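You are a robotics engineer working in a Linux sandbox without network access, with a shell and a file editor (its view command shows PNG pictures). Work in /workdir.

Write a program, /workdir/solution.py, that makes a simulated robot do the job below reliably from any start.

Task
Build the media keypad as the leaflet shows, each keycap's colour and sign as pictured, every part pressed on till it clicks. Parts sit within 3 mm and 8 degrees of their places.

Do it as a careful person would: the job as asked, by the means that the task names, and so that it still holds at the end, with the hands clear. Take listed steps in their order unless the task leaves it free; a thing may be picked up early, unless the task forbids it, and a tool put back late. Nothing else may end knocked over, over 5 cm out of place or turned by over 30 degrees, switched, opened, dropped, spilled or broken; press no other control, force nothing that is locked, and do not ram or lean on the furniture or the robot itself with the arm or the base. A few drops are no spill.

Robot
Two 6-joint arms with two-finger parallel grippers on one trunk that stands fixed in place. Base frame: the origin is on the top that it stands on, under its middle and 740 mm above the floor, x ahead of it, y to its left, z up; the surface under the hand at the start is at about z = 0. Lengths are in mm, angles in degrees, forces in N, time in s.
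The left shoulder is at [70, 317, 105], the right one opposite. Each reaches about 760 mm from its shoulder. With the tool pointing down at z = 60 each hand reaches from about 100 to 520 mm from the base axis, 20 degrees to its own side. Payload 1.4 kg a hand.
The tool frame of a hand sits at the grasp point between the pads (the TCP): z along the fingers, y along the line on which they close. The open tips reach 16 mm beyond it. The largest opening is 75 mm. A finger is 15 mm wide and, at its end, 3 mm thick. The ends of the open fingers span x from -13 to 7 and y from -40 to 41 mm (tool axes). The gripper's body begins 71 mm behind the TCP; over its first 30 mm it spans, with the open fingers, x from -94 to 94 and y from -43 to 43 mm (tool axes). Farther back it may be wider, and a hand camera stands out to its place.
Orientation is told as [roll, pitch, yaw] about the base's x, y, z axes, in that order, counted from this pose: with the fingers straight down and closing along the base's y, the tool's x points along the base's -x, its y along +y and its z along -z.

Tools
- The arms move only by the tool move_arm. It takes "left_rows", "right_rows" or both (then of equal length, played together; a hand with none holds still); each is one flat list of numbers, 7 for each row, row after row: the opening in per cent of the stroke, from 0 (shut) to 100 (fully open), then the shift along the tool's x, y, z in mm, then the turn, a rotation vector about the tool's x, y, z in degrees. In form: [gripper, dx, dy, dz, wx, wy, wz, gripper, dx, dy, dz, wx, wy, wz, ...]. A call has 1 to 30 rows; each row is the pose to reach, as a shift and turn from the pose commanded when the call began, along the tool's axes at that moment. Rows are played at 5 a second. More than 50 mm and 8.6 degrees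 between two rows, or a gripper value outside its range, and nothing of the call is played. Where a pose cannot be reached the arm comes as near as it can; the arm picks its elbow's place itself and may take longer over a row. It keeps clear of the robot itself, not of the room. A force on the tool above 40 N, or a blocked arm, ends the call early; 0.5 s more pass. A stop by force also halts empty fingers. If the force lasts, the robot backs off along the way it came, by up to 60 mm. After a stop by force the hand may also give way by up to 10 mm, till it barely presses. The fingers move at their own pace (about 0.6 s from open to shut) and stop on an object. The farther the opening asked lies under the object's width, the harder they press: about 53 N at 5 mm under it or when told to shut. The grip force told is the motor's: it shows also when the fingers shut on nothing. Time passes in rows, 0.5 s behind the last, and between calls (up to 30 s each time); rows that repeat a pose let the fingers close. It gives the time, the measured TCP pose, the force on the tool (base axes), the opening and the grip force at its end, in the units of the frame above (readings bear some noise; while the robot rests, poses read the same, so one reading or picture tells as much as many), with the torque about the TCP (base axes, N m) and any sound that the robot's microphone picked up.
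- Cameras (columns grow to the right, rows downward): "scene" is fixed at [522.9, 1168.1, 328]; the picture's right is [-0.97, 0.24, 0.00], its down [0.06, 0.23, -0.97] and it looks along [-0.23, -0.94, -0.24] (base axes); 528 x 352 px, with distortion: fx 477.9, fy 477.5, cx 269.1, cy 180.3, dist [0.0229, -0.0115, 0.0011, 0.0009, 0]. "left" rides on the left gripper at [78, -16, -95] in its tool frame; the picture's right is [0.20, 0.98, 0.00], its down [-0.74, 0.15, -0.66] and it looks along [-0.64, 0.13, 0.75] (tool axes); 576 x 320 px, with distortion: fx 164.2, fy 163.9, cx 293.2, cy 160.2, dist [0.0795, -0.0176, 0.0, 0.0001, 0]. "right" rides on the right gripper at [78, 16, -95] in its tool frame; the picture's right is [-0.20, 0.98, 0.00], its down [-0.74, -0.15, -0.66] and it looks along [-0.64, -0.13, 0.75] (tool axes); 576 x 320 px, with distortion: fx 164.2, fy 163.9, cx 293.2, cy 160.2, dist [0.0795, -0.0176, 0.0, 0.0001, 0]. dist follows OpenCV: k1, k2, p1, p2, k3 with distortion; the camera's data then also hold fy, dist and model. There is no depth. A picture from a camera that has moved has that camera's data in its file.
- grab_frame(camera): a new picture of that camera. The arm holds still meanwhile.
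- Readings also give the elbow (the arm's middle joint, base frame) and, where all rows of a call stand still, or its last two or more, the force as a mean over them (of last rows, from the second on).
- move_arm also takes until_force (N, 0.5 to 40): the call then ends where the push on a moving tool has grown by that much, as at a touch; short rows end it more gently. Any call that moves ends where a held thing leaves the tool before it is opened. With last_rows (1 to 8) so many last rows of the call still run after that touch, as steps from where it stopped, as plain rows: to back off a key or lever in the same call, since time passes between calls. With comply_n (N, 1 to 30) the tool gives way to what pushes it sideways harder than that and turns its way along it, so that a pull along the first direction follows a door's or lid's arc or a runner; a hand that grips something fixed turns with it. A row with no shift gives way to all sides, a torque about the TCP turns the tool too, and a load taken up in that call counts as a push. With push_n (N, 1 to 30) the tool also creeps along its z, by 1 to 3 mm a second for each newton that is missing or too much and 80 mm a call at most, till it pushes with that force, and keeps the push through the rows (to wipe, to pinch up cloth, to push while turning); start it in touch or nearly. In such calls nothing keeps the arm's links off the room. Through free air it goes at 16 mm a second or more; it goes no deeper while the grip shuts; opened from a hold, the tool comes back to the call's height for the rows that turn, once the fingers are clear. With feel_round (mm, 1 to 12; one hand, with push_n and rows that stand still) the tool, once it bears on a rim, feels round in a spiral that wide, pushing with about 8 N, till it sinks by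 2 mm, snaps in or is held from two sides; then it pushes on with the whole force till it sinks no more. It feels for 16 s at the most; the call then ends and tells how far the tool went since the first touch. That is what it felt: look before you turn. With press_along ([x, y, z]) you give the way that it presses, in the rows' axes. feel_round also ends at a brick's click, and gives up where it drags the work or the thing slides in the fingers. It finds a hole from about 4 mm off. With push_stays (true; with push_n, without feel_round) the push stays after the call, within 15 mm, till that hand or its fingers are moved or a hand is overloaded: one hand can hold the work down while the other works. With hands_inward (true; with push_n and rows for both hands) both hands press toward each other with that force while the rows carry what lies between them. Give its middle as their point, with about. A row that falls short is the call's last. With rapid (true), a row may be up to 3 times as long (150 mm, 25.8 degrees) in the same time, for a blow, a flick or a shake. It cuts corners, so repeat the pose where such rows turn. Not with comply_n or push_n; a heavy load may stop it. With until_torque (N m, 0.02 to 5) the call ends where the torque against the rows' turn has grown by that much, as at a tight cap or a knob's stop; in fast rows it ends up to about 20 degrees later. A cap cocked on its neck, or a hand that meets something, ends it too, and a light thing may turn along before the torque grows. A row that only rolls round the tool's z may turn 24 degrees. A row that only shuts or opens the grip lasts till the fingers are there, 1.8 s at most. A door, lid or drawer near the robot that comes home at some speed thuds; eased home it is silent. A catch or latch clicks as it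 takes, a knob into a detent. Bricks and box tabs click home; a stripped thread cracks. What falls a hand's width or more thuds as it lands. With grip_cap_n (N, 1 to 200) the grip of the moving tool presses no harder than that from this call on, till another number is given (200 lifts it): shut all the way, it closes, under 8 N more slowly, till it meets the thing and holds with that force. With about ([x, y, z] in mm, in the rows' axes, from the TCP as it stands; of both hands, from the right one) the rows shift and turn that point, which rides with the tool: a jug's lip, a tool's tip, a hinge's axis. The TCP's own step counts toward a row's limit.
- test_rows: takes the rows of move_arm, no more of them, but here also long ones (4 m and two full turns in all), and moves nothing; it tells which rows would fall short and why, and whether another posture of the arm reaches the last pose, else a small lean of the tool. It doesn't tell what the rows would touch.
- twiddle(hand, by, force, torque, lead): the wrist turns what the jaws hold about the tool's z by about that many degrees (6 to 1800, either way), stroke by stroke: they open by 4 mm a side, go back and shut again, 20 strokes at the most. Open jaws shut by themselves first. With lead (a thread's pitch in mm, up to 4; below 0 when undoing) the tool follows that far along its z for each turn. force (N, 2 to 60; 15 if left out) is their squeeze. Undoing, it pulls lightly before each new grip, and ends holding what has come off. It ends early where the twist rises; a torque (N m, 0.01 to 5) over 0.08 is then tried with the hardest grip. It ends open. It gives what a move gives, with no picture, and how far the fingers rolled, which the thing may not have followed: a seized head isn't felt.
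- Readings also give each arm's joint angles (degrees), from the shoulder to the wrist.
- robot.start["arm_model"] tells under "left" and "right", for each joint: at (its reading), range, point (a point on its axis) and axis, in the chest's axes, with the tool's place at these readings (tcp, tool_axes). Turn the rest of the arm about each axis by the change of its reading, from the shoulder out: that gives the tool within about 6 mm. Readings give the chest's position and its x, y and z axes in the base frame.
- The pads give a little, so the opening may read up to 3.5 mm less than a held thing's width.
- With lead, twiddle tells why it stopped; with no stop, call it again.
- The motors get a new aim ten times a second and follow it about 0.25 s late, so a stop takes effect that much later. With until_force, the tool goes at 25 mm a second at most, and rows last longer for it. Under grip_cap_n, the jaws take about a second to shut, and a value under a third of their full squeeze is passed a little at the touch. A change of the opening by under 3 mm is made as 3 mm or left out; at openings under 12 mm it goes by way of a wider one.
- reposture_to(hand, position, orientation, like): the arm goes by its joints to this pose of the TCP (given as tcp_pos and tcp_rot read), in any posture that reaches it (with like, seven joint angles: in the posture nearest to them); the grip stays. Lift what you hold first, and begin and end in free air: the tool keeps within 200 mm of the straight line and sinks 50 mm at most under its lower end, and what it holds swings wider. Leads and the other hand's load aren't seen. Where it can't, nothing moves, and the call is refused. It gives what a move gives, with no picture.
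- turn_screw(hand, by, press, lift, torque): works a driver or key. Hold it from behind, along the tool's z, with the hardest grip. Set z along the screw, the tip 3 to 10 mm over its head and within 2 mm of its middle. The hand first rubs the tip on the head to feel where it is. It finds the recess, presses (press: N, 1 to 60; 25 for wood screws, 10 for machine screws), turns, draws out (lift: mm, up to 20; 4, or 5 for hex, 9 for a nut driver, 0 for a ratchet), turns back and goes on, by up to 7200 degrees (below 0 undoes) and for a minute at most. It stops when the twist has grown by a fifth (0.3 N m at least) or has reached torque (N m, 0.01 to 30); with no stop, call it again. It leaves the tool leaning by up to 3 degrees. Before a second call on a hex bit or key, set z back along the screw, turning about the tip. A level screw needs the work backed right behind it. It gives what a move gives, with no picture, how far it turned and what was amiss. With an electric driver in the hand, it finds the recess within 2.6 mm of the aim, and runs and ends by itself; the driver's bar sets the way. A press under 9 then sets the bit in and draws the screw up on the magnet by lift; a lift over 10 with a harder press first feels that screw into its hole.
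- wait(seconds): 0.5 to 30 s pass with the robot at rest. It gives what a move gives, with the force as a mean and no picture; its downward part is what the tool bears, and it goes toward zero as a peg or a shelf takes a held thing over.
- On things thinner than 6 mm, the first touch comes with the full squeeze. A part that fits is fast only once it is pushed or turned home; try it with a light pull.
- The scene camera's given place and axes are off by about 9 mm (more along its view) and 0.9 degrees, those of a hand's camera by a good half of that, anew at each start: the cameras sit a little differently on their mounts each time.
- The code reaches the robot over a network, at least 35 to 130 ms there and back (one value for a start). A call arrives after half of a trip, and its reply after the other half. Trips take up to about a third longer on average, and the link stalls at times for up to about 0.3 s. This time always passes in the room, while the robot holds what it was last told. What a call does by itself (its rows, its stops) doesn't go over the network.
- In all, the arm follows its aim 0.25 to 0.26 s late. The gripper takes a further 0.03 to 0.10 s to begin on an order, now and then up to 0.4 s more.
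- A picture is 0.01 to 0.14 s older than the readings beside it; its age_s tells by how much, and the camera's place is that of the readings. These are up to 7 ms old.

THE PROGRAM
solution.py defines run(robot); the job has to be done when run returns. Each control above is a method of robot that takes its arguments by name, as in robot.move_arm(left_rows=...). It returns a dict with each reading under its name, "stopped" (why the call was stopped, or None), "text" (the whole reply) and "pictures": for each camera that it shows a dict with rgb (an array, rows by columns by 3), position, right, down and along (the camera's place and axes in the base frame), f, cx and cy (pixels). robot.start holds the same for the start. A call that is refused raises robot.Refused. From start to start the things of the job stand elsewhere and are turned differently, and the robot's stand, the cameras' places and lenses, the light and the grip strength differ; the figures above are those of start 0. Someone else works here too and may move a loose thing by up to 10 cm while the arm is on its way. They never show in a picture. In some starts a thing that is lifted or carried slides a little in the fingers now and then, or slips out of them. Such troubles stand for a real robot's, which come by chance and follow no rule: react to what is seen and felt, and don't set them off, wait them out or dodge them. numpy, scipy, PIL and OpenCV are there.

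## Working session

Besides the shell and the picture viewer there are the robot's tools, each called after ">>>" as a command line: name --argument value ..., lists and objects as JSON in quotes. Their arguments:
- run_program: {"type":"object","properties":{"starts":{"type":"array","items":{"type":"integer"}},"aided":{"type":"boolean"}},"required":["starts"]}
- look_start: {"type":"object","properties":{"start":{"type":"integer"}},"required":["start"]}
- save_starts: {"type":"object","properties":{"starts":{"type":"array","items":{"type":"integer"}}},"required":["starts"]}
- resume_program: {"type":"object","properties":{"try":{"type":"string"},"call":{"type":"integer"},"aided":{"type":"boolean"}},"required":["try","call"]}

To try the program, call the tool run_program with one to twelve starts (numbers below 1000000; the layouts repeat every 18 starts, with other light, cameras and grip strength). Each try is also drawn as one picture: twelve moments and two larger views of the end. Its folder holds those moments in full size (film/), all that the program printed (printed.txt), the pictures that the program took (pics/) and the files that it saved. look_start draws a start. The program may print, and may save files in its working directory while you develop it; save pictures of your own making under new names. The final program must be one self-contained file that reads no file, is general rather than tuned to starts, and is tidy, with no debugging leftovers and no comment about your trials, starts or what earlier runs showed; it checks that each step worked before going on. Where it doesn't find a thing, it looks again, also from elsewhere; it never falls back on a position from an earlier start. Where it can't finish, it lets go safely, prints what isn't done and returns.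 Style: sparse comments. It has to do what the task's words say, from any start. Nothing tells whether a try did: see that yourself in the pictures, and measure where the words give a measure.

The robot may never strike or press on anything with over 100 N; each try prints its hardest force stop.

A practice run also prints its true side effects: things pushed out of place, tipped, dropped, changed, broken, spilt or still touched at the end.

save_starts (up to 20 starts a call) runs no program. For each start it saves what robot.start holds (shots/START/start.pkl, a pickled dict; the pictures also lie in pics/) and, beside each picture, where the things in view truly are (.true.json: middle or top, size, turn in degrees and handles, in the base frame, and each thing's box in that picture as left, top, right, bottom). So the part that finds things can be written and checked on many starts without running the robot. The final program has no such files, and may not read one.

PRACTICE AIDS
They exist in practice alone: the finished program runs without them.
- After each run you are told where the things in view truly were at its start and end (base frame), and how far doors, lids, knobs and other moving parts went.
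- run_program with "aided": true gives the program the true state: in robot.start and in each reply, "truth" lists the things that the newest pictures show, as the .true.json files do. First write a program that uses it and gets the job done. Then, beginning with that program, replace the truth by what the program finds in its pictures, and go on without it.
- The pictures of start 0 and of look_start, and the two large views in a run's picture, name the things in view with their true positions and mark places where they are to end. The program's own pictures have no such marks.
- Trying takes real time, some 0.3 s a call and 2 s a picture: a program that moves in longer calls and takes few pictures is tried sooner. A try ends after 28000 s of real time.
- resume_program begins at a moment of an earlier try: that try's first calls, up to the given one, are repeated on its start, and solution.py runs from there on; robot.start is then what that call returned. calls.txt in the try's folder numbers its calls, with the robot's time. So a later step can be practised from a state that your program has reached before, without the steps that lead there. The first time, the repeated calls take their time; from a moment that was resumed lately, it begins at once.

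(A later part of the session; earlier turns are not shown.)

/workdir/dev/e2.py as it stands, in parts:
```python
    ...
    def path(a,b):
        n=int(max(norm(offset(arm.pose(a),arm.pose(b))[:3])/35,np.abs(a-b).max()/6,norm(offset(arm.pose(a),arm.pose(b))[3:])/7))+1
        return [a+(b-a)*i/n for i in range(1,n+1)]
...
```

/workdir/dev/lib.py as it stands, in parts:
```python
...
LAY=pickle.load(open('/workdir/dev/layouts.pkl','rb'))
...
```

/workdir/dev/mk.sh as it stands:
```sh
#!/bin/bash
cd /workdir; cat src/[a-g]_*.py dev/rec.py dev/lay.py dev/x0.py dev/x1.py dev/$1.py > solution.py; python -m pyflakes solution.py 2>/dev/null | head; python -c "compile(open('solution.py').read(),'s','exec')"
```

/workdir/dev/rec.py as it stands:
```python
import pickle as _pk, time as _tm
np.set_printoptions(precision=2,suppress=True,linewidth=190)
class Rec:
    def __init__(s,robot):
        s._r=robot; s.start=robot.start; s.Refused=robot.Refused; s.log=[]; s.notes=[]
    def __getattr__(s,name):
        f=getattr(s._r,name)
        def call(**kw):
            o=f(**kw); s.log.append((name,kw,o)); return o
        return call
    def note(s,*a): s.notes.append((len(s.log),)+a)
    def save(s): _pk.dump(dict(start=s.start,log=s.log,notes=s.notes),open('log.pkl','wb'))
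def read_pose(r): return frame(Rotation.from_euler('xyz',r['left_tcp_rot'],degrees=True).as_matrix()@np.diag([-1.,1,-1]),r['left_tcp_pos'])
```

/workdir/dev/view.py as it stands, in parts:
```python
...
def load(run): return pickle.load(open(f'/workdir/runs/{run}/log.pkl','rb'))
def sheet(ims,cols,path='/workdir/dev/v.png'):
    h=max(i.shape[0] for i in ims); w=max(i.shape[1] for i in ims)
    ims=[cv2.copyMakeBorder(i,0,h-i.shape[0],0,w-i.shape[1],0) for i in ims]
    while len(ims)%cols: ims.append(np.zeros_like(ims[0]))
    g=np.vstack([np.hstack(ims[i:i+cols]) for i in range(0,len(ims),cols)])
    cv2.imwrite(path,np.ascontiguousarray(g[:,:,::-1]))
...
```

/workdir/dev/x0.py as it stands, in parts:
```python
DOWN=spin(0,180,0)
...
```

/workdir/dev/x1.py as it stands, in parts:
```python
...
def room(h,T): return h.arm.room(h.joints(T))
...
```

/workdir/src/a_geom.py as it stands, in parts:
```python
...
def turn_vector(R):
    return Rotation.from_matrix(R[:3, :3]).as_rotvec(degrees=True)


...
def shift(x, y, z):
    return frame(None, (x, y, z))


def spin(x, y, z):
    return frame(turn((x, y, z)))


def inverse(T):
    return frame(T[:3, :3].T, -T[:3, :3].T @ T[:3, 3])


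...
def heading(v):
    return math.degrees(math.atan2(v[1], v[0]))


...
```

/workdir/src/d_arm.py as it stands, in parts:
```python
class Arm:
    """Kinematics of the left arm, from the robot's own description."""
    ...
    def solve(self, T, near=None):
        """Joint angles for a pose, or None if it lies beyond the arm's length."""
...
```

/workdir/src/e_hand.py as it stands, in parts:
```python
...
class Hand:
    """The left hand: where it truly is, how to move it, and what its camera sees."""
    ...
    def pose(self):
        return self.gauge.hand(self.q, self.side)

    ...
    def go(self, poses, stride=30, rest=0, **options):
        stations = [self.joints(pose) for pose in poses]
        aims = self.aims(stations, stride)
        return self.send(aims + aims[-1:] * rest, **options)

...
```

>>> run_program --starts '[10]' --aided true

```text
start 10: the program ran to its end; ended at 178 s after 181 calls; force stops 0; side effects: kp blue is still touched; picture: runs/014_start10/film.png
truly, at the start (base frame, mm): keypad case middle [310.0, 305.0, 14.0], turned 58.0 degrees; key switch middle [523.0, 409.0, 9.0], turned 115.0 degrees; key switch middle [576.0, 416.0, 8.0], turned -81.0 degrees; key switch middle [496.0, 434.0, 14.0], turned -135.0 degrees; key switch middle [530.0, 536.0, 14.0], turned -135.0 degrees; key switch middle [383.0, 450.0, 8.0], turned -150.0 degrees; key switch middle [430.0, 362.0, 8.0], turned -105.0 degrees; blue keycap middle [177.0, 176.0, 9.0], turned -130.0 degrees; green keycap middle [245.0, 181.0, 9.0], turned -130.0 degrees; purple keycap middle [146.0, 139.0, 9.0], turned -130.0 degrees; yellow keycap middle [182.0, 108.0, 9.0], turned -130.0 degrees; red keycap middle [208.0, 213.0,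 9.0], turned -130.0 degrees; white keycap middle [214.0, 145.0, 9.0], turned -130.0 degrees; display module middle [579.0, 544.0, 9.0], turned 72.0 degrees; copper knob middle [132.0, 86.0, 12.0], turned -130.0 degrees; keypad leaflet middle [462.0, 0.0, 133.0], turned -137.0 degrees
truly, at the end (base frame, mm): keypad case middle [309.0, 305.0, 14.0], turned 58.0 degrees; key switch middle [523.0, 409.0, 9.0], turned 115.0 degrees; key switch middle [576.0, 416.0, 8.0], turned -81.0 degrees; key switch middle [496.0, 434.0, 14.0], turned -135.0 degrees; key switch middle [530.0, 536.0, 14.0], turned -135.0 degrees; key switch middle [270.0, 279.0, 19.0], turned 147.0 degrees; key switch middle [371.0, 371.0, 8.0], turned -105.0 degrees; blue keycap middle [270.0, 279.0, 28.0], turned 58.0 degrees; green keycap middle [241.0, 186.0, 9.0], turned -130.0 degrees; purple keycap middle [143.0, 143.0, 9.0], turned -130.0 degrees; yellow keycap middle [180.0, 112.0, 9.0], turned -130.0 degrees; red keycap middle [204.0, 217.0, 9.0], turned -130.0 degrees; white keycap middle [210.0, 149.0, 9.0], turned -130.0 degrees; display module middle [579.0, 544.0, 9.0], turned 72.0 degrees; keycap tray middle [176.0, 146.0, 5.0], turned -130.0 degrees; switch holder middle [495.0, 467.0, 6.0], turned -135.0 degrees
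09  0.56 -0.4  -0.72 -0.13] case [ 0.19 -0.45 -0.22  0.3 ] 7
   TRUTH blue keycap [270.0, 279.0, 29.0] 58.0 2 [24.0, 35.0]
--- attempt (1.2, 0) start [ 1.45 -0.17  6.11  0.7   1.55 -0.2 ]
[144] down: pos [285.89 284.03  41.22] F [0.8, 0.9, 5.4] w 17.0 g 53.8  []
      in home [ 0.25 -0.12  0.43 -0.5   0.32 -0.  ] case [ 0.28  0.53 -0.25 -0.29] 8
   TRUTH blue keycap [270.0, 280.0, 29.0] 58.0 1 [25.0, 34.0]
--- attempt (0, 0) start [ 0.26 -0.16  6.27  1.11 -0.    0.27]
[154] down: pos [285.87 283.09  41.22] F [1.1, 0.6, 8.2] w 17.0 g 54.0  []
      in home [ 0.02 -0.14  0.43  0.21 -0.14  0.16] case [-0.15  0.11 -0.37  0.06] 8
   TRUTH blue keycap [270.0, 279.0, 29.0] 58.0 2 [24.0, 34.0]
[156] push6: pos [285.86 283.23  41.3 ] F [0.7, 0.5, 5.5] w 17.0 g 53.7  []
      in home [-0.08 -0.13  0.47  0.07  0.02  0.14] case [ 0.14 -0.11  0.11  0.02] 7
   TRUTH blue keycap [270.0, 279.0, 29.0] 58.0 2 [24.0, 35.0]
[158] push12: pos [285.89 283.3   40.91] F [0.6, 2.0, 12.5] w 17.0 g 54.3  []
      in home [-0.09 -0.18  0.29 -0.05  0.11  0.16] case [-0.04 -0.26 -0.03 -0.11] 8
   TRUTH blue keycap [270.0, 279.0, 29.0] 58.0 1 [24.0, 34.0]
[160] push18: pos [285.84 282.78  39.56] F [0.9, 3.3, 17.8] w 17.0 g 54.0  ['heard: snap']
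      in home [ 0.11 -0.07 -0.73 -0.45  0.26  0.29] case [ 0.1  -0.88 -0.23 -0.15] 7
   TRUTH blue keycap [270.0, 279.0, 28.0] 58.0 2 [23.0, 33.0]
[162] push24: pos [285.72 282.68  39.31] F [-0.2, 3.0, 22.5] w 17.0 g 53.8  []
      in home [ 0.15 -0.07 -0.96 -0.72  0.11  0.36] case [-0.04  0.07  0.12 -0.06] 7
   TRUTH blue keycap [270.0, 279.0, 28.0] 58.0 2 [23.0, 33.0]
[164] push30: pos [283.1  282.52  36.37] F [-1.5, 5.1, 28.6] w 17.0 g 54.0  []
      in home [ 0.47 -0.26 -1.57 -0.83  0.03  0.46] case [-2.98 -0.44 -3.03 -0.15] 8
   TRUTH blue keycap [270.0, 279.0, 28.0] 58.0 1 [23.0, 33.0]
[166] relax: pos [285.42 283.22  39.63] F [-1.1, 1.0, 4.0] w 17.0 g 53.5  []
[167] open: pos [285.03 283.25  38.45] F [-1.0, 0.5, 0.5] w 25.9 g 0.1  []
   TRUTH blue keycap [270.0, 280.0, 28.0] 58.0 0 [24.0, 33.0]
[173] press5: pos [281.72 281.28  49.57] F [0.0, 0.2, 6.7] w 0.0 g 42.0  []
   tip [-0.34  0.   13.2 ]
[175] press15: pos [281.68 281.25  49.27] F [1.1, 1.9, 14.9] w 0.0 g 41.7  []
   tip [-0.36 -0.02 12.9 ]
[177] press30: pos [279.05 280.18  45.54] F [-1.0, 4.2, 29.9] w 0.0 g 41.3  []
   tip [-2.72  1.5   9.16]
[179] relax: pos [280.91 280.77  49.69] F [-1.5, -0.6, 2.4] w 0.0 g 41.6  []
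   TRUTH blue keycap [270.0, 279.0, 28.0] 58.0 1 [23.0, 33.0]
```

```bash
cd /workdir && cat runs/014_start10/printed.txt | cut -c1-200
```

```text
case [-5.07 -3.01  0.34 -0.5   4.07  2.59] mis 8.5 surprise 1.9
case [ 1.25  3.58 -1.01  0.17  0.03  0.15] mis 10.2 surprise 1.2
case [-1.13  1.39 -1.14 -1.04  0.04 -0.3 ] mis 7.8 surprise 3.0
case [-2.49 -0.06  1.52  0.45  0.64 -0.15] mis 12.1 surprise 3.1
holder [17.64  4.89  2.2   0.86 -0.83 -0.15] mis 9.1 surprise 3.5
holder [-1.52  0.18  0.85 -0.06 -0.04  0.14] mis 8.8 surprise 1.9
holder [ 0.37  0.32 -0.7   0.03 -0.8  -0.01] mis 9.2 surprise 3.5
grasps [(-52.4, 0, 0), (11.1, 90, 0), (9.8, 180, 0), (13, 270, 0)]
 part [ 0.09  0.33  0.03 -0.11 -0.13  0.03] 12 free [ 0.15 -0.01 -0.12 -1.2  -2.24 -0.66]
 part [ 0.2  -0.05  0.13 -0.35 -0.25 -1.19] 17 free [ 0.87 -0.82  0.95 -3.37 -3.83 -0.67]
[27] grip: pos [395.44 455.06  22.32] F [1.2, -0.4, 0.3] w 14.6 g 53.4  []
 gripped [ 0.21  0.23 -0.02 -0.02  0.37 -1.11] 18
 held [ 0.17  0.15 -0.08 -0.03  0.66  0.52] 20 [ 1.72  0.   16.22]
--- attempt (0, 0) start [ 0.22  0.15  7.3  -0.26 -0.09  0.16]
[37] down: pos [287.   283.13  33.68] F [1.2, 1.2, 6.6] w 14.6 g 53.5  []
      in home [ 0.92 -0.19  1.11 -0.35 -0.13  0.27] case [ 0.33 -0.48 -0.11 -0.23] 7
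   TRUTH key switch [272.0, 280.0, 21.0] 148.0 1 [13.0, 30.0]
[39] push6: pos [287.1  283.13  33.69] F [-0.1, 2.0, 7.2] w 14.6 g 53.6  []
      in home [ 0.91 -0.18  1.15 -0.34 -0.11  0.22] case [-0.    0.03 -0.13  0.06] 7
   TRUTH key switch [272.0, 280.0, 21.0] 148.0 1 [13.0, 30.0]
[41] push12: pos [287.06 283.09  33.49] F [1.0, 1.6, 11.3] w 14.6 g 54.1  []
      in home [ 0.9  -0.18  1.12 -0.36 -0.13  0.24] case [ 0.08 -0.03 -0.08 -0.03] 7
   TRUTH key switch [272.0, 280.0, 21.0] 148.0 1 [13.0, 30.0]
[43] push18: pos [287.07 283.09  33.39] F [1.1, 2.0, 18.2] w 14.6 g 53.8  []
      in home [ 0.91 -0.16  1.1  -0.38 -0.12  0.23] case [ 0.04 -0.01 -0.09  0.02] 7
   TRUTH key switch [272.0, 280.0, 21.0] 148.0 1 [13.0, 30.0]
[45] push24: pos [287.08 283.09  33.23] F [1.2, 3.7, 24.1] w 14.6 g 54.1  []
      in home [ 0.97 -0.2   0.99 -0.66 -0.31  0.26] case [ 0.08 -0.13  0.33 -0.05] 7
   TRUTH key switch [272.0, 280.0, 21.0] 148.0 1 [13.0, 30.0]
[47] push30: pos [284.63 282.59  31.  ] F [-0.9, 3.7, 28.6] w 14.6 g 54.4  []
      in home [ 1.34 -0.36  0.69 -0.57 -0.4   0.37] case [-2.91 -0.85 -2.69 -0.18] 7
   TRUTH key switch [272.0, 279.0, 21.0] 148.0 1 [13.0, 30.0]
[49] relax: pos [286.64 282.67  33.95] F [-1.0, 0.2, 1.9] w 14.6 g 53.9  []
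[50] open: pos [288.57 282.37  34.06] F [-0.7, 0.5, 3.6] w 24.5 g 0.1  []
   TRUTH key switch [272.0, 280.0, 20.0] 148.0 0 [12.0, 28.0]
[56] press5: pos [285.07 282.82  45.  ] F [0.6, 1.1, 6.9] w 0.0 g 42.2  []
   tip [-0.04  0.49 12.21]
[58] press15: pos [284.98 282.9   43.19] F [0.0, 1.7, 16.0] w 0.0 g 41.4  ['heard: snap']
   tip [-0.02  0.62 10.4 ]
[60] press30: pos [282.53 282.02  39.89] F [-0.9, 3.1, 28.5] w 0.0 g 41.3  []
   tip [-2.11  2.19  7.11]
[62] relax: pos [284.72 282.57  43.83] F [-1.6, 1.8, 3.9] w 0.0 g 42.2  []
   TRUTH key switch [272.0, 279.0, 19.0] 147.0 0 [11.0, 27.0]
grasps [(13, 0, 0), (10.3, 90, 0), (11.0, 180, 0), (-34.8, 270, 0)]
 part [-0.65 -0.38  0.   -0.08  0.07 -0.96] 10 free [ 0.03  0.08  0.09 -3.27  2.78 -1.  ]
 part [ 1.42 -1.17  0.01 -0.1   0.09 -0.86] 10 free [ 0.56  0.53  1.68 -3.59  2.94 -0.77]
[81] grip: pos [446.48 363.9   51.51] F [0.5, -0.3, 1.6] w 0.0 g 41.4  []
 gripped [-0.66  1.12 -0.01 -0.06 -0.11 14.62] 11
 held [-1.05 -3.46 -0.03  0.05  0.04 -3.9 ] 11 [ 6.79  0.   45.44]
 part [-0.12 -0.32 -0.14 -0.11  0.06 -0.06] 14 free [-0.45 -0.88 -1.27 -1.03  0.12  0.24]
 part [ 0.55  0.41 -0.34 -0.   -0.02  0.52] 17 free [-0.72 -1.33 -2.15  0.29 -0.91 -0.01]
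[98] grip: pos [192.09 172.57  20.86] F [0.3, -2.0, 7.7] w 17.0 g 54.4  []
 gripped [ 1.36 -0.15  0.05  0.03  0.12 -1.14] 23
 held [ 0.16 -0.18  0.06  0.09  0.11 -1.03] 22 [ 3.18  0.   17.67]
--- attempt (3, 0) start [ 3.04  0.29  4.77 -0.19 -0.02 -0.25]
[108] down: pos [288.15 286.38  43.93] F [0.2, 1.9, 9.8] w 17.0 g 54.2  []
      in home [ 3.31  0.6   2.91 -0.28 -0.29 -0.19] case [ 0.15 -0.22 -0.28 -0.05] 8
   TRUTH blue keycap [273.0, 282.0, 32.0] 59.0 2 [27.0, 37.0]
--- attempt (0, 2) start [-0.03  2.2   4.76 -0.57 -1.36  0.32]
[120] down: pos [286.05 284.22  41.14] F [-1.3, 1.0, 8.4] w 17.0 g 54.2  []
      in home [ 0.22  0.11  0.35 -0.87 -0.28  0.83] case [-0.5   0.37  0.1  -0.46] 7
   TRUTH blue keycap [271.0, 280.0, 29.0] 59.0 2 [24.0, 34.0]
--- attempt (-2, 0) start [-1.3  -0.77  5.53  1.28 -0.4   0.01]
[132] down: pos [285.32 282.87  41.41] F [0.9, 1.3, 5.1] w 17.0 g 53.6  []
      in home [-0.09  0.09  0.56 -0.4  -0.72 -0.13] case [ 0.19 -0.45 -0.22  0.3 ] 7
   TRUTH blue keycap [270.0, 279.0, 29.0] 58.0 2 [24.0, 35.0]
--- attempt (1.2, 0) start [ 1.45 -0.17  6.11  0.7   1.55 -0.2 ]
[144] down: pos [285.89 284.03  41.22] F [0.8, 0.9, 5.4] w 17.0 g 53.8  []
      in home [ 0.25 -0.12  0.43 -0.5   0.32 -0.  ] case [ 0.28  0.53 -0.25 -0.29] 8
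   TRUTH blue keycap [270.0, 280.0, 29.0] 58.0 1 [25.0, 34.0]
--- attempt (0, 0) start [ 0.26 -0.16  6.27  1.11 -0.    0.27]
[154] down: pos [285.87 283.09  41.22] F [1.1, 0.6, 8.2] w 17.0 g 54.0  []
      in home [ 0.02 -0.14  0.43  0.21 -0.14  0.16] case [-0.15  0.11 -0.37  0.06] 8
   TRUTH blue keycap [270.0, 279.0, 29.0] 58.0 2 [24.0, 34.0]
[156] push6: pos [285.86 283.23  41.3 ] F [0.7, 0.5, 5.5] w 17.0 g 53.7  []
      in home [-0.08 -0.13  0.47  0.07  0.02  0.14] case [ 0.14 -0.11  0.11  0.02] 7
   TRUTH blue keycap [270.0, 279.0, 29.0] 58.0 2 [24.0, 35.0]
[158] push12: pos [285.89 283.3   40.91] F [0.6, 2.0, 12.5] w 17.0 g 54.3  []
      in home [-0.09 -0.18  0.29 -0.05  0.11  0.16] case [-0.04 -0.26 -0.03 -0.11] 8
   TRUTH blue keycap [270.0, 279.0, 29.0] 58.0 1 [24.0, 34.0]
[160] push18: pos [285.84 282.78  39.56] F [0.9, 3.3, 17.8] w 17.0 g 54.0  ['heard: snap']
      in home [ 0.11 -0.07 -0.73 -0.45  0.26  0.29] case [ 0.1  -0.88 -0.23 -0.15] 7
   TRUTH blue keycap [270.0, 279.0, 28.0] 58.0 2 [23.0, 33.0]
[162] push24: pos [285.72 282.68  39.31] F [-0.2, 3.0, 22.5] w 17.0 g 53.8  []
      in home [ 0.15 -0.07 -0.96 -0.72  0.11  0.36] case [-0.04  0.07  0.12 -0.06] 7
   TRUTH blue keycap [270.0, 279.0, 28.0] 58.0 2 [23.0, 33.0]
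[164] push30: pos [283.1  282.52  36.37] F [-1.5, 5.1, 28.6] w 17.0 g 54.0  []
      in home [ 0.47 -0.26 -1.57 -0.83  0.03  0.46] case [-2.98 -0.44 -3.03 -0.15] 8
   TRUTH blue keycap [270.0, 279.0, 28.0] 58.0 1 [23.0, 33.0]
[166] relax: pos [285.42 283.22  39.63] F [-1.1, 1.0, 4.0] w 17.0 g 53.5  []
[167] open: pos [285.03 283.25  38.45] F [-1.0, 0.5, 0.5] w 25.9 g 0.1  []
   TRUTH blue keycap [270.0, 280.0, 28.0] 58.0 0 [24.0, 33.0]
[173] press5: pos [281.72 281.28  49.57] F [0.0, 0.2, 6.7] w 0.0 g 42.0  []
   tip [-0.34  0.   13.2 ]
[175] press15: pos [281.68 281.25  49.27] F [1.1, 1.9, 14.9] w 0.0 g 41.7  []
   tip [-0.36 -0.02 12.9 ]
[177] press30: pos [279.05 280.18  45.54] F [-1.0, 4.2, 29.9] w 0.0 g 41.3  []
   tip [-2.72  1.5   9.16]
[179] relax: pos [280.91 280.77  49.69] F [-1.5, -0.6, 2.4] w 0.0 g 41.6  []
   TRUTH blue keycap [270.0, 279.0, 28.0] 58.0 1 [23.0, 33.0]
```

```bash
cd /workdir
python - <<'E'
import sys; sys.path.insert(0,'dev')
import view as V, numpy as np
np.set_printoptions(precision=1,suppress=True,linewidth=200)
D=V.load('014_start10')
for i,(n,k,o) in enumerate(D['log']):
    if 60<i<84:
        if n=='move_arm': print(i+1,len(k['left_rows'])//7,np.array(k['left_rows'][-7:]),o['left_tcp_pos'],o['left_tcp_rot'],o['left_joint angles'],o['stopped'],[l for l in o['text'].split('\n') if not l.startswith(('left','right','chest','time'))])
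        else: print(i+1,[t['centre'] for t in o['truth'] if 'key switch' in t['name']])
print([ (k,v) for k,v in D['log'][57][2].items() if 'snap' in str(v) and k!='text'])
D=V.load('011_start12')
for i,(n,k,o) in enumerate(D['log']):
    if 40<i<57:
        if n=='grab_frame': print(i+1,[(t['centre'],t['foot_top_z']) for t in o['truth'] if 'key switch' in t['name'] and t['centre'][2]>15],o['text'][:200])
        else: print(i+1,o['time'],o['left_tcp_pos'],o['left_force'],o.get('heard'))
E
```

```text
62 8 [0. 0. 0. 0. 0. 0. 0.] [271.6, 278.9, 43.2] [2.8, 2.0, 59.7] [-4.1, -1.7, 0.0, 125.7, 59.4, 89.9, 55.5] None []
63 1 [  0.   -0.9  -1.4 -14.6   0.7  -0.5   0. ] [270.1, 278.0, 49.9] [3.5, 2.5, 59.6] [-4.0, -1.7, 0.0, 124.3, 61.7, 89.9, 55.5] None []
64 3 [34.7  0.   0.   0.   0.   0.   0. ] [270.5, 278.3, 50.1] [3.6, 2.2, 59.5] [-3.8, -1.7, 0.0, 124.2, 61.7, 90.3, 55.6] None []
65 [[523.0, 409.0, 9.0], [576.0, 416.0, 8.0], [496.0, 434.0, 14.0], [530.0, 536.0, 14.0], [272.0, 279.0, 19.0], [430.0, 362.0, 8.0]]
66 1 [ 34.7   0.1   0.4 -19.9   0.2  -0.1  -0. ] [271.6, 278.5, 69.5] [3.5, 1.9, 59.8] [-3.8, -3.0, 0.0, 120.8, 66.2, 90.4, 55.9] None []
67 26 [  32.  -148.9  -94.3    2.4    2.     0.7  162.8] [428.0, 362.5, 64.0] [-3.7, -1.4, -102.4] [-3.3, 23.9, 0.0, 89.4, 70.7, 89.7, -105.7] None []
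68 [[523.0, 409.0, 9.0], [576.0, 416.0, 8.0], [496.0, 434.0, 14.0], [530.0, 536.0, 14.0], [272.0, 279.0, 19.0], [371.0, 371.0, 8.0]]
69 5 [32.  14.4  1.6 28.1 -0.1  0.6 26.4] [430.2, 368.1, 51.4] [-3.8, -2.0, -112.5] [-4.5, 23.8, 0.0, 92.4, 68.2, 89.9, -117.1] None []
70 3 [32.   3.5  2.7 18.6 -0.6 -0.6 16.5] [430.0, 367.9, 50.9] [-3.9, -2.0, -112.7] [-4.5, 23.8, 0.0, 92.5, 68.2, 90.0, -117.2] None []
71 3 [32.   5.   2.2 17.7 -0.5 -0.2 16.3] [430.1, 367.7, 50.8] [-3.9, -2.0, -112.7] [-4.4, 23.8, 0.0, 92.5, 68.2, 90.0, -117.2] None []
72 [[523.0, 409.0, 9.0], [576.0, 416.0, 8.0], [496.0, 434.0, 14.0], [530.0, 536.0, 14.0], [272.0, 279.0, 19.0], [371.0, 371.0, 8.0]]
73 3 [32.   6.4  3.9 39.6 -0.2 -0.5 17.3] [430.4, 367.0, 50.7] [-3.9, -2.0, -112.9] [-4.3, 23.8, 0.0, 92.5, 68.1, 90.0, -117.2] None []
74 3 [32.   5.5  1.8 33.6 -0.5 -0.3 17.1] [430.9, 366.5, 50.5] [-3.8, -2.0, -113.0] [-4.2, 23.7, 0.0, 92.6, 67.9, 90.0, -117.3] None []
75 3 [32.   5.8  1.1 33.5 -0.4 -0.3 17. ] [430.5, 366.5, 49.4] [-3.8, -2.0, -113.0] [-4.2, 23.8, 0.0, 92.9, 67.7, 90.0, -117.3] None []
76 [[523.0, 409.0, 9.0], [576.0, 416.0, 8.0], [496.0, 434.0, 14.0], [530.0, 536.0, 14.0], [272.0, 279.0, 19.0], [371.0, 371.0, 8.0]]
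77 3 [32.   6.   3.4 32.6 -0.4 -0.4 17.9] [431.3, 366.3, 49.2] [-3.6, -1.9, -113.1] [-4.2, 23.8, 0.0, 92.9, 67.5, 90.0, -117.3] None []
78 3 [32.   5.3  2.2 32.1 -0.2 -0.6 17.8] [430.5, 365.7, 47.2] [-3.7, -2.0, -113.4] [-4.1, 23.7, 0.0, 93.4, 67.1, 90.0, -117.6] None []
79 3 [32.   6.1  2.6 30.  -0.3 -0.5 17.5] [430.7, 364.9, 46.8] [-3.7, -1.9, -113.6] [-4.0, 23.7, 0.0, 93.5, 66.9, 90.0, -117.6] None []
80 3 [32.   8.9  0.6 29.7 -0.3 -0.6 16.9] [431.1, 364.8, 46.8] [-3.6, -1.9, -113.6] [-4.0, 23.7, 0.0, 93.5, 66.8, 90.0, -117.6] None []
81 3 [0. 0. 0. 0. 0. 0. 0.] [431.6, 363.9, 46.9] [-3.7, -1.7, -113.8] [-3.7, 23.7, 0.0, 93.5, 66.8, 90.2, -117.6] None []
82 [[523.0, 409.0, 9.0], [576.0, 416.0, 8.0], [496.0, 434.0, 14.0], [530.0, 536.0, 14.0], [272.0, 279.0, 19.0], [371.0, 371.0, 8.0]]
83 3 [  0.    0.3  -0.  -39.3  -1.2   0.6  -0. ] [432.3, 363.9, 78.4] [-3.1, -1.2, -114.0] [-3.6, 22.0, 0.0, 88.8, 72.6, 90.4, -117.6] None []
84 [[523.0, 409.0, 9.0], [576.0, 416.0, 8.0], [496.0, 434.0, 14.0], [530.0, 536.0, 14.0], [272.0, 279.0, 19.0], [371.0, 371.0, 8.0]]
[('heard', 'snap')]
42 52.5 [371.9, 340.8, 39.4] [-1.0, -0.9, 5.9] None
43 [([372.0, 340.0, 20.0], [11.0, 28.0])] taken
44 54.4 [371.9, 340.8, 39.3] [-0.6, -0.6, 7.0] None
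45 [([372.0, 340.0, 20.0], [11.0, 28.0])] taken
46 56.2 [372.0, 340.8, 39.0] [0.2, -2.4, 10.9] None
47 [([372.0, 340.0, 20.0], [11.0, 28.0])] taken
48 58.1 [371.8, 341.1, 38.8] [0.5, -1.5, 14.3] None
49 [([372.0, 340.0, 20.0], [11.0, 28.0])] taken
50 60.0 [371.8, 340.9, 37.1] [1.4, -1.9, 19.2] None
51 [([372.0, 340.0, 19.0], [10.0, 27.0])] taken
52 62.4 [371.5, 341.0, 38.1] [-1.7, -1.6, 3.9] None
53 64.2 [375.3, 343.4, 39.0] [0.5, 0.1, 1.0] None
54 65.1 [369.8, 342.6, 49.1] [-1.6, -0.5, -1.2] None
55 [([372.0, 340.0, 19.0], [11.0, 27.0])] taken
56 66.2 [367.8, 343.1, 62.9] [-2.2, 0.5, -1.3] None
57 68.5 [403.7, 467.5, 68.9] [-2.9, -1.3, -0.6] None
```

```bash
cd /workdir && python - <<'E'
exec(open('dev/lib.py').read())
for s in range(18):
    o=[(t[0][:3],round(math.hypot(t[1]-60,t[2]-300)),round(heading((t[1]-60,t[2]-300))),round(math.hypot(t[1],t[2]))) for t in LAY[s] if 'keycap' in t[0] and 'tray' not in t[0] or 'knob' in t[0]]
    print(s,sorted(o,key=lambda a:a[1])[:2],min(a[3] for a in o) if o else None,len(o))
st=pickle.load(open('shots/0/start.pkl','rb')); A=Arm(st); print(A.limits,A.points,A.rest)
for s in (0,1,2,3,4,5,36,37,1001):
    st=pickle.load(open(f'shots/{s}/start.pkl','rb')); print(s,st['left_tcp_pos'],st['left_tcp_rot'],st['right_tcp_pos'],Arm(st).root,np.round(st['pictures']['scene']['position']))
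ims=[pickle.load(open(f'shots/{s}/start.pkl','rb'))['pictures']['scene']['rgb'] for s in (0,1,2,3,4,5)]
V.sheet(ims,3)
E
```

```text
0 [('red', 155, -37, 276), ('blu', 162, -55, 228)] 135 7
1 [('red', 165, -21, 324), ('blu', 166, -37, 277)] 195 7
2 [('blu', 156, -50, 241), ('red', 162, -33, 289)] 141 7
3 [('red', 120, -37, 276), ('blu', 127, -59, 229)] 129 7
4 [('pur', 159, -40, 268), ('blu', 165, -24, 315)] 220 7
5 [('blu', 148, -47, 249), ('red', 149, -29, 297)] 202 6
6 [('blu', 146, -50, 242), ('pur', 150, -69, 196)] 142 7
7 [('pur', 170, -64, 200), ('blu', 171, -48, 247)] 146 7
8 [('blu', 167, -50, 240), ('red', 173, -34, 288)] 142 7
9 [('pur', 168, -46, 250), ('blu', 169, -30, 298)] 205 7
10 [('blu', 170, -47, 250), ('red', 172, -30, 298)] 158 7
11 [('pur', 141, -49, 247), ('blu', 142, -29, 295)] 197 7
12 [('blu', 140, -47, 252), ('red', 145, -27, 300)] 252 4
13 [('blu', 130, -54, 238), ('red', 133, -32, 286)] 138 7
14 [('blu', 135, -34, 283), ('pur', 137, -54, 235)] 184 7
15 [('red', 145, -38, 273), ('blu', 152, -57, 224)] 129 7
16 [('blu', 137, -49, 246), ('red', 139, -29, 294)] 148 7
17 [('blu', 147, -38, 273), ('pur', 151, -57, 225)] 175 7
[[-148.  173.]
 [ -88.  118.]
 [   2.  175.]
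 [ -88.   88.]
 [   2.  178.]
 [-118.  118.]] [[ 60.1 300.1  64. ]
 [ 70.5 317.2 104.9]
 [ 74.6 323.9 368.8]
 [205.6 539.4 364.9]
 [226.4 573.7 291.2]
 [205.9 540.3 255.6]] [-58.71   1.71 102.95  74.85  90.31 -58.54]
0 [161.7, 541.2, 124.8] [0.6, 0.0, 0.2] [297.9, -243.2, 128.4] [ 60.1 300.1   0. ] [ 523. 1168.  328.]
1 [161.3, 540.4, 125.8] [0.4, 0.3, 0.1] [294.7, -243.9, 129.6] [ 59.9 300.1   0. ] [ 218.  623. 1047.]
2 [160.7, 541.8, 129.7] [0.6, 0.4, 0.2] [298.9, -243.1, 128.2] [ 59.9 299.9   0. ] [ 358. 1199.  390.]
3 [160.7, 541.3, 125.2] [0.5, 0.3, 0.1] [297.3, -243.8, 127.8] [ 60.  299.8   0. ] [ 507. 1155.  399.]
4 [160.6, 542.0, 125.3] [0.7, 0.3, 0.4] [298.8, -242.4, 130.1] [ 60.1 300.    0. ] [ 474. 1177.  450.]
5 [189.3, 628.5, 115.9] [0.8, 0.3, 0.1] [297.7, -243.5, 128.5] [ 59.9 300.    0. ] [ 430. 1199.  351.]
36 [161.6, 541.4, 124.8] [0.6, 0.0, 0.2] [297.9, -243.1, 128.5] [ 59.8 300.    0. ] [ 146.  503. 1075.]
37 [161.1, 540.2, 126.0] [0.4, 0.3, 0.1] [294.5, -244.0, 129.5] [ 60.2 299.9   0. ] [261. 887. 884.]
1001 [189.8, 628.4, 109.6] [0.8, 0.2, 0.1] [299.7, -243.1, 128.3] [ 60.1 300.1   0. ] [ 663. 1134.  476.]
```

View /workdir/dev/v.png

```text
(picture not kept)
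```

```bash
cd /workdir && cat > dev/e7.py <<'E'
def work(robot):
    h=Hand(robot); A=h.arm
    def P(r,hd,yaw,pitch,z): return shift(*A.root)@spin(0,0,hd)@shift(r,0,z)@spin(0,0,yaw)@spin(0,-pitch,0)@DOWN@shift(0,0,-16)
    h.go([P(260,-30,0,0,80)],rest=1); cur=A.pose(h.q+h.lag); n=0
    for hd,rs in ((-40,(160,130,110,90)),(-75,(200,230,260))):
      for r in rs:
        for yaw in (0,45,-45,100,-100):
          for pitch in ((0,-15) if hd==-40 and r<140 else (0,)):
            T=P(r,hd,yaw,pitch,6); q=A.solve(T); s=inverse(cur)@T
            o=robot.test_rows(left_rows=[40.,*map(float,s[:3,3]),*map(float,turn_vector(s))])
            if n<1: print(o.keys())
            n+=1
            print(hd,r,yaw,pitch,None if q is None else np.round(q),'room %.0f'%A.room(q),o['text'][:230].replace('\n',' | '))
E
dev/mk.sh e7
```

```text
(no output)
```

>>> run_program --starts '[3]' --aided true

```text
start 3: the program ran to its end; ended at 10 s after 51 calls; force stops 0; side effects: none; picture: runs/015_start3/film.png
truly, at the start (base frame, mm): keypad case middle [367.0, 286.0, 14.0], turned 161.0 degrees; key switch middle [589.0, 421.0, 8.0], turned 160.0 degrees; key switch middle [645.0, 431.0, 8.0], turned 26.0 degrees; key switch middle [604.0, 486.0, 8.0], turned 38.0 degrees; key switch middle [411.0, 482.0, 8.0], turned 132.0 degrees; key switch middle [458.0, 525.0, 8.0], turned 112.0 degrees; key switch middle [462.0, 468.0, 14.0], turned -135.0 degrees; blue keycap middle [126.0, 191.0, 9.0], turned -130.0 degrees; green keycap middle [193.0, 198.0, 9.0], turned -130.0 degrees; purple keycap middle [95.0, 154.0, 9.0], turned -130.0 degrees; yellow keycap middle [132.0, 124.0, 9.0], turned -130.0 degrees; red keycap middle [156.0, 228.0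, 9.0], turned -130.0 degrees; white keycap middle [163.0, 161.0, 9.0], turned -130.0 degrees; display module middle [533.0, 529.0, 14.0], turned 32.0 degrees; copper knob middle [82.0, 100.0, 12.0], turned -130.0 degrees; switch holder middle [495.0, 467.0, 6.0], turned -135.0 degrees
truly, at the end (base frame, mm): keypad case middle [367.0, 286.0, 14.0], turned 161.0 degrees; key switch middle [589.0, 421.0, 8.0], turned 160.0 degrees; key switch middle [645.0, 431.0, 8.0], turned 26.0 degrees; key switch middle [604.0, 486.0, 8.0], turned 38.0 degrees; key switch middle [411.0, 482.0, 8.0], turned 132.0 degrees; key switch middle [458.0, 525.0, 8.0], turned 112.0 degrees; key switch middle [462.0, 468.0, 14.0], turned -135.0 degrees; blue keycap middle [126.0, 191.0, 9.0], turned -130.0 degrees; green keycap middle [193.0, 198.0, 9.0], turned -130.0 degrees; purple keycap middle [95.0, 154.0, 9.0], turned -130.0 degrees; yellow keycap middle [132.0, 124.0, 9.0], turned -130.0 degrees; red keycap middle [156.0, 228.0, 9.0], turned -130.0 degrees; white keycap middle [163.0, 161.0, 9.0], turned -130.0 degrees; display module middle [533.0, 529.0, 14.0], turned 32.0 degrees; copper knob middle [82.0, 100.0, 12.0], turned -130.0 degrees; keycap tray middle [129.0, 157.0, 5.0], turned -130.0 degrees
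19.0 degrees; no clear posture reaches the last pose from here)
-40 90 -45 -15 [ 62. -13. 145.  62.  96. -22.] room 26 left hand would fall short: row 1 (row 1: the arm would meet the robot's body; short by 44.0 mm and 14.0 degrees; no clear posture reaches the last pose from here)
-40 90 100 0 [ 12. -42. 155.  67.  90.  72.] room 20 left hand would fall short: row 1 (row 1: the arm would meet the robot's body; short by 40.0 mm and 20.0 degrees; no clear posture reaches the last pose from here)
-40 90 100 -15 [-10. -29. 154.  64.  79.  49.] room 21 left hand would fall short: row 1 (row 1: the arm would meet the robot's body; short by 35.0 mm and 18.0 degrees; no clear posture reaches the last pose from here)
-40 90 -100 0 [ 68. -42. 155.  67.  90. -72.] room 20 left hand would fall short: row 1 (row 1: the arm would meet the robot's body; short by 41.0 mm and 25.0 degrees; no clear posture reaches the last pose from here)
-40 90 -100 -15 [ 90. -29. 154.  64. 101. -49.] room 21 left hand would fall short: row 1 (row 1: the arm would meet the robot's body; short by 42.0 mm and 25.0 degrees; no clear posture reaches the last pose from here)
-75 200 0 0 [ 75.  -1. 130.  51.  90.   0.] room 37 every row is in reach
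-75 200 45 0 [ 67.  -3. 132.  51.  90.  37.] room 37 every row is in reach
-75 200 -45 0 [ 83.  -3. 132.  51.  90. -37.] room 37 every row is in reach
-75 200 100 0 [ 62. -12. 139.  53.  90.  87.] room 31 every row is in reach
-75 200 -100 0 [ 88. -12. 139.  53.  90. -87.] room 31 every row is in reach
-75 230 0 0 [ 75.   5. 123.  52.  90.   0.] room 36 every row is in reach
-75 230 45 0 [ 68.   3. 126.  51.  90.  38.] room 37 every row is in reach
-75 230 -45 0 [ 82.   3. 126.  51.  90. -38.] room 37 every row is in reach
-75 230 100 0 [ 64.  -5. 133.  51.  90.  89.] room 29 every row is in reach
-75 230 -100 0 [ 86.  -5. 133.  51.  90. -89.] room 29 every row is in reach
-75 260 0 0 [ 75.  12. 116.  53.  90.   0.] room 35 every row is in reach
-75 260 45 0 [ 69.   9. 119.  52.  90.  39.] room 36 every row is in reach
-75 260 -45 0 [ 81.   9. 119.  52.  90. -39.] room 36 left hand would fall short: row 1 (row 1: the arm would meet the robot's body; short by 3.0 mm and 1.0 degrees; no clear posture reaches the last pose from here; it does with the tool turned by [7.0, 13.0, 0.0] degrees about the b
-75 260 100 0 [ 65.   2. 127.  51.  90.  90.] room 28 every row is in reach
-75 260 -100 0 [ 85.   2. 127.  51.  90. -90.] room 28 every row is in reach
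```

```bash
cd /workdir && cat runs/015_start3/printed.txt | cut -c1-260
```

```text
dict_keys(['stopped', 'text', 'every row is in reach', 'truth', 'pictures'])
-40 160 0 0 [ 40. -10. 138.  52.  90.   0.] room 36 every row is in reach
-40 160 45 0 [ 31. -13. 140.  53.  90.  36.] room 35 every row is in reach
-40 160 -45 0 [ 49. -13. 140.  53.  90. -36.] room 35 every row is in reach
-40 160 100 0 [ 24. -22. 146.  56.  90.  84.] room 29 every row is in reach
-40 160 -100 0 [ 56. -22. 146.  56.  90. -84.] room 29 every row is in reach
-40 130 0 0 [ 40. -18. 143.  54.  90.   0.] room 32 left hand would fall short: row 1 (row 1: the arm would meet the robot's body; short by 32.0 mm and 2.0 degrees; no clear posture reaches the last pose from here; it does with the tool turned by [10.0, 12.0, 
-40 130 0 -15 [ 40.   0. 134.  61.  90.   0.] room 27 every row is in reach
-40 130 45 0 [ 29. -20. 145.  55.  90.  34.] room 30 every row is in reach
-40 130 45 -15 [ 22.  -4. 138.  60.  83.  26.] room 28 every row is in reach
-40 130 -45 0 [ 51. -20. 145.  55.  90. -34.] room 30 every row is in reach
-40 130 -45 -15 [ 58.  -4. 138.  60.  97. -26.] room 28 every row is in reach
-40 130 100 0 [ 21. -30. 150.  60.  90.  81.] room 25 every row is in reach
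-40 130 100 -15 [  2. -21. 150.  58.  77.  62.] room 25 every row is in reach
-40 130 -100 0 [ 59. -30. 150.  60.  90. -81.] room 25 left hand would fall short: row 1 (row 1: the arm would meet the robot's body; short by 11.0 mm and 8.0 degrees; no clear posture reaches the last pose from here; it does with the tool turned by [11.0, 10.
-40 130 -100 -15 [ 78. -21. 150.  58. 103. -62.] room 25 left hand would fall short: row 1 (row 1: the arm would meet the robot's body; short by 15.0 mm and 11.0 degrees; no clear posture reaches the last pose from here; it does with the tool turned by [22.0, 
-40 110 0 0 [ 40. -23. 147.  56.  90.   0.] room 28 left hand would fall short: row 1 (row 1: the arm would meet the robot's body; short by 51.0 mm and 3.0 degrees; no clear posture reaches the last pose from here; it does with the tool turned by [19.0, 23.0, 
-40 110 0 -15 [ 40.  -4. 138.  61.  90.   0.] room 27 left hand would fall short: row 1 (row 1: the arm would meet the robot's body; short by 21.0 mm and 2.0 degrees; no clear posture reaches the last pose from here; it does with the tool turned by [-1.0, 15.0
-40 110 45 0 [ 28. -26. 148.  58.  90.  33.] room 27 every row is in reach
-40 110 45 -15 [ 20.  -8. 141.  61.  84.  24.] room 27 every row is in reach
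-40 110 -45 0 [ 52. -26. 148.  58.  90. -33.] room 27 left hand would fall short: row 1 (row 1: the arm would meet the robot's body; short by 32.0 mm and 11.0 degrees; no clear posture reaches the last pose from here; it does with the tool turned by [-3.0, 30.
-40 110 -45 -15 [ 60.  -8. 141.  61.  96. -24.] room 27 left hand would fall short: row 1 (row 1: the arm would meet the robot's body; short by 19.0 mm and 7.0 degrees; no clear posture reaches the last pose from here; it does with the tool turned by [-1.0, 14
-40 110 100 0 [ 17. -36. 153.  63.  90.  77.] room 22 left hand would fall short: row 1 (row 1: the arm would meet the robot's body; short by 21.0 mm and 12.0 degrees; no clear posture reaches the last pose from here; it does with the tool turned by [-8.0, 29.
-40 110 100 -15 [ -3. -25. 152.  61.  77.  56.] room 23 left hand would fall short: row 1 (row 1: the arm would meet the robot's body; short by 18.0 mm and 10.0 degrees; no clear posture reaches the last pose from here; it does with the tool turned by [-8.0, 2
-40 110 -100 0 [ 63. -36. 153.  63.  90. -77.] room 22 left hand would fall short: row 1 (row 1: the arm would meet the robot's body; short by 24.0 mm and 16.0 degrees; no clear posture reaches the last pose from here; it does with the tool turned by [3.0, 30.
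-40 110 -100 -15 [ 83. -25. 152.  61. 103. -56.] room 23 left hand would fall short: row 1 (row 1: the arm would meet the robot's body; short by 28.0 mm and 18.0 degrees; no clear posture reaches the last pose from here)
-40 90 0 0 [ 40. -29. 150.  59.  90.   0.] room 25 left hand would fall short: row 1 (row 1: the arm would meet the robot's body; short by 69.0 mm and 3.0 degrees; no clear posture reaches the last pose from here; it does with the tool turned by [30.0, 3.0, 1.
-40 90 0 -15 [ 40.  -9. 142.  62.  90.   0.] room 26 left hand would fall short: row 1 (row 1: the arm would meet the robot's body; short by 44.0 mm and 4.0 degrees; no clear posture reaches the last pose from here; it does with the tool turned by [-2.0, 29.0,
-40 90 45 0 [ 26. -32. 151.  61.  90.  31.] room 24 left hand would fall short: row 1 (row 1: the arm would meet the robot's body; short by 8.0 mm and 1.0 degrees; no clear posture reaches the last pose from here; it does with the tool turned by [-12.0, 10.0, 
-40 90 45 -15 [ 18. -13. 145.  62.  84.  22.] room 26 every row is in reach
-40 90 -45 0 [ 54. -32. 151.  61.  90. -31.] room 24 left hand would fall short: row 1 (row 1: the arm would meet the robot's body; short by 60.0 mm and 19.0 degrees; no clear posture reaches the last pose from here)
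-40 90 -45 -15 [ 62. -13. 145.  62.  96. -22.] room 26 left hand would fall short: row 1 (row 1: the arm would meet the robot's body; short by 44.0 mm and 14.0 degrees; no clear posture reaches the last pose from here)
-40 90 100 0 [ 12. -42. 155.  67.  90.  72.] room 20 left hand would fall short: row 1 (row 1: the arm would meet the robot's body; short by 40.0 mm and 20.0 degrees; no clear posture reaches the last pose from here)
-40 90 100 -15 [-10. -29. 154.  64.  79.  49.] room 21 left hand would fall short: row 1 (row 1: the arm would meet the robot's body; short by 35.0 mm and 18.0 degrees; no clear posture reaches the last pose from here)
-40 90 -100 0 [ 68. -42. 155.  67.  90. -72.] room 20 left hand would fall short: row 1 (row 1: the arm would meet the robot's body; short by 41.0 mm and 25.0 degrees; no clear posture reaches the last pose from here)
-40 90 -100 -15 [ 90. -29. 154.  64. 101. -49.] room 21 left hand would fall short: row 1 (row 1: the arm would meet the robot's body; short by 42.0 mm and 25.0 degrees; no clear posture reaches the last pose from here)
-75 200 0 0 [ 75.  -1. 130.  51.  90.   0.] room 37 every row is in reach
-75 200 45 0 [ 67.  -3. 132.  51.  90.  37.] room 37 every row is in reach
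-75 200 -45 0 [ 83.  -3. 132.  51.  90. -37.] room 37 every row is in reach
-75 200 100 0 [ 62. -12. 139.  53.  90.  87.] room 31 every row is in reach
-75 200 -100 0 [ 88. -12. 139.  53.  90. -87.] room 31 every row is in reach
-75 230 0 0 [ 75.   5. 123.  52.  90.   0.] room 36 every row is in reach
-75 230 45 0 [ 68.   3. 126.  51.  90.  38.] room 37 every row is in reach
-75 230 -45 0 [ 82.   3. 126.  51.  90. -38.] room 37 every row is in reach
-75 230 100 0 [ 64.  -5. 133.  51.  90.  89.] room 29 every row is in reach
-75 230 -100 0 [ 86.  -5. 133.  51.  90. -89.] room 29 every row is in reach
-75 260 0 0 [ 75.  12. 116.  53.  90.   0.] room 35 every row is in reach
-75 260 45 0 [ 69.   9. 119.  52.  90.  39.] room 36 every row is in reach
-75 260 -45 0 [ 81.   9. 119.  52.  90. -39.] room 36 left hand would fall short: row 1 (row 1: the arm would meet the robot's body; short by 3.0 mm and 1.0 degrees; no clear posture reaches the last pose from here; it does with the tool turned by [7.0, 13.0, 
-75 260 100 0 [ 65.   2. 127.  51.  90.  90.] room 28 every row is in reach
-75 260 -100 0 [ 85.   2. 127.  51.  90. -90.] room 28 every row is in reach
```

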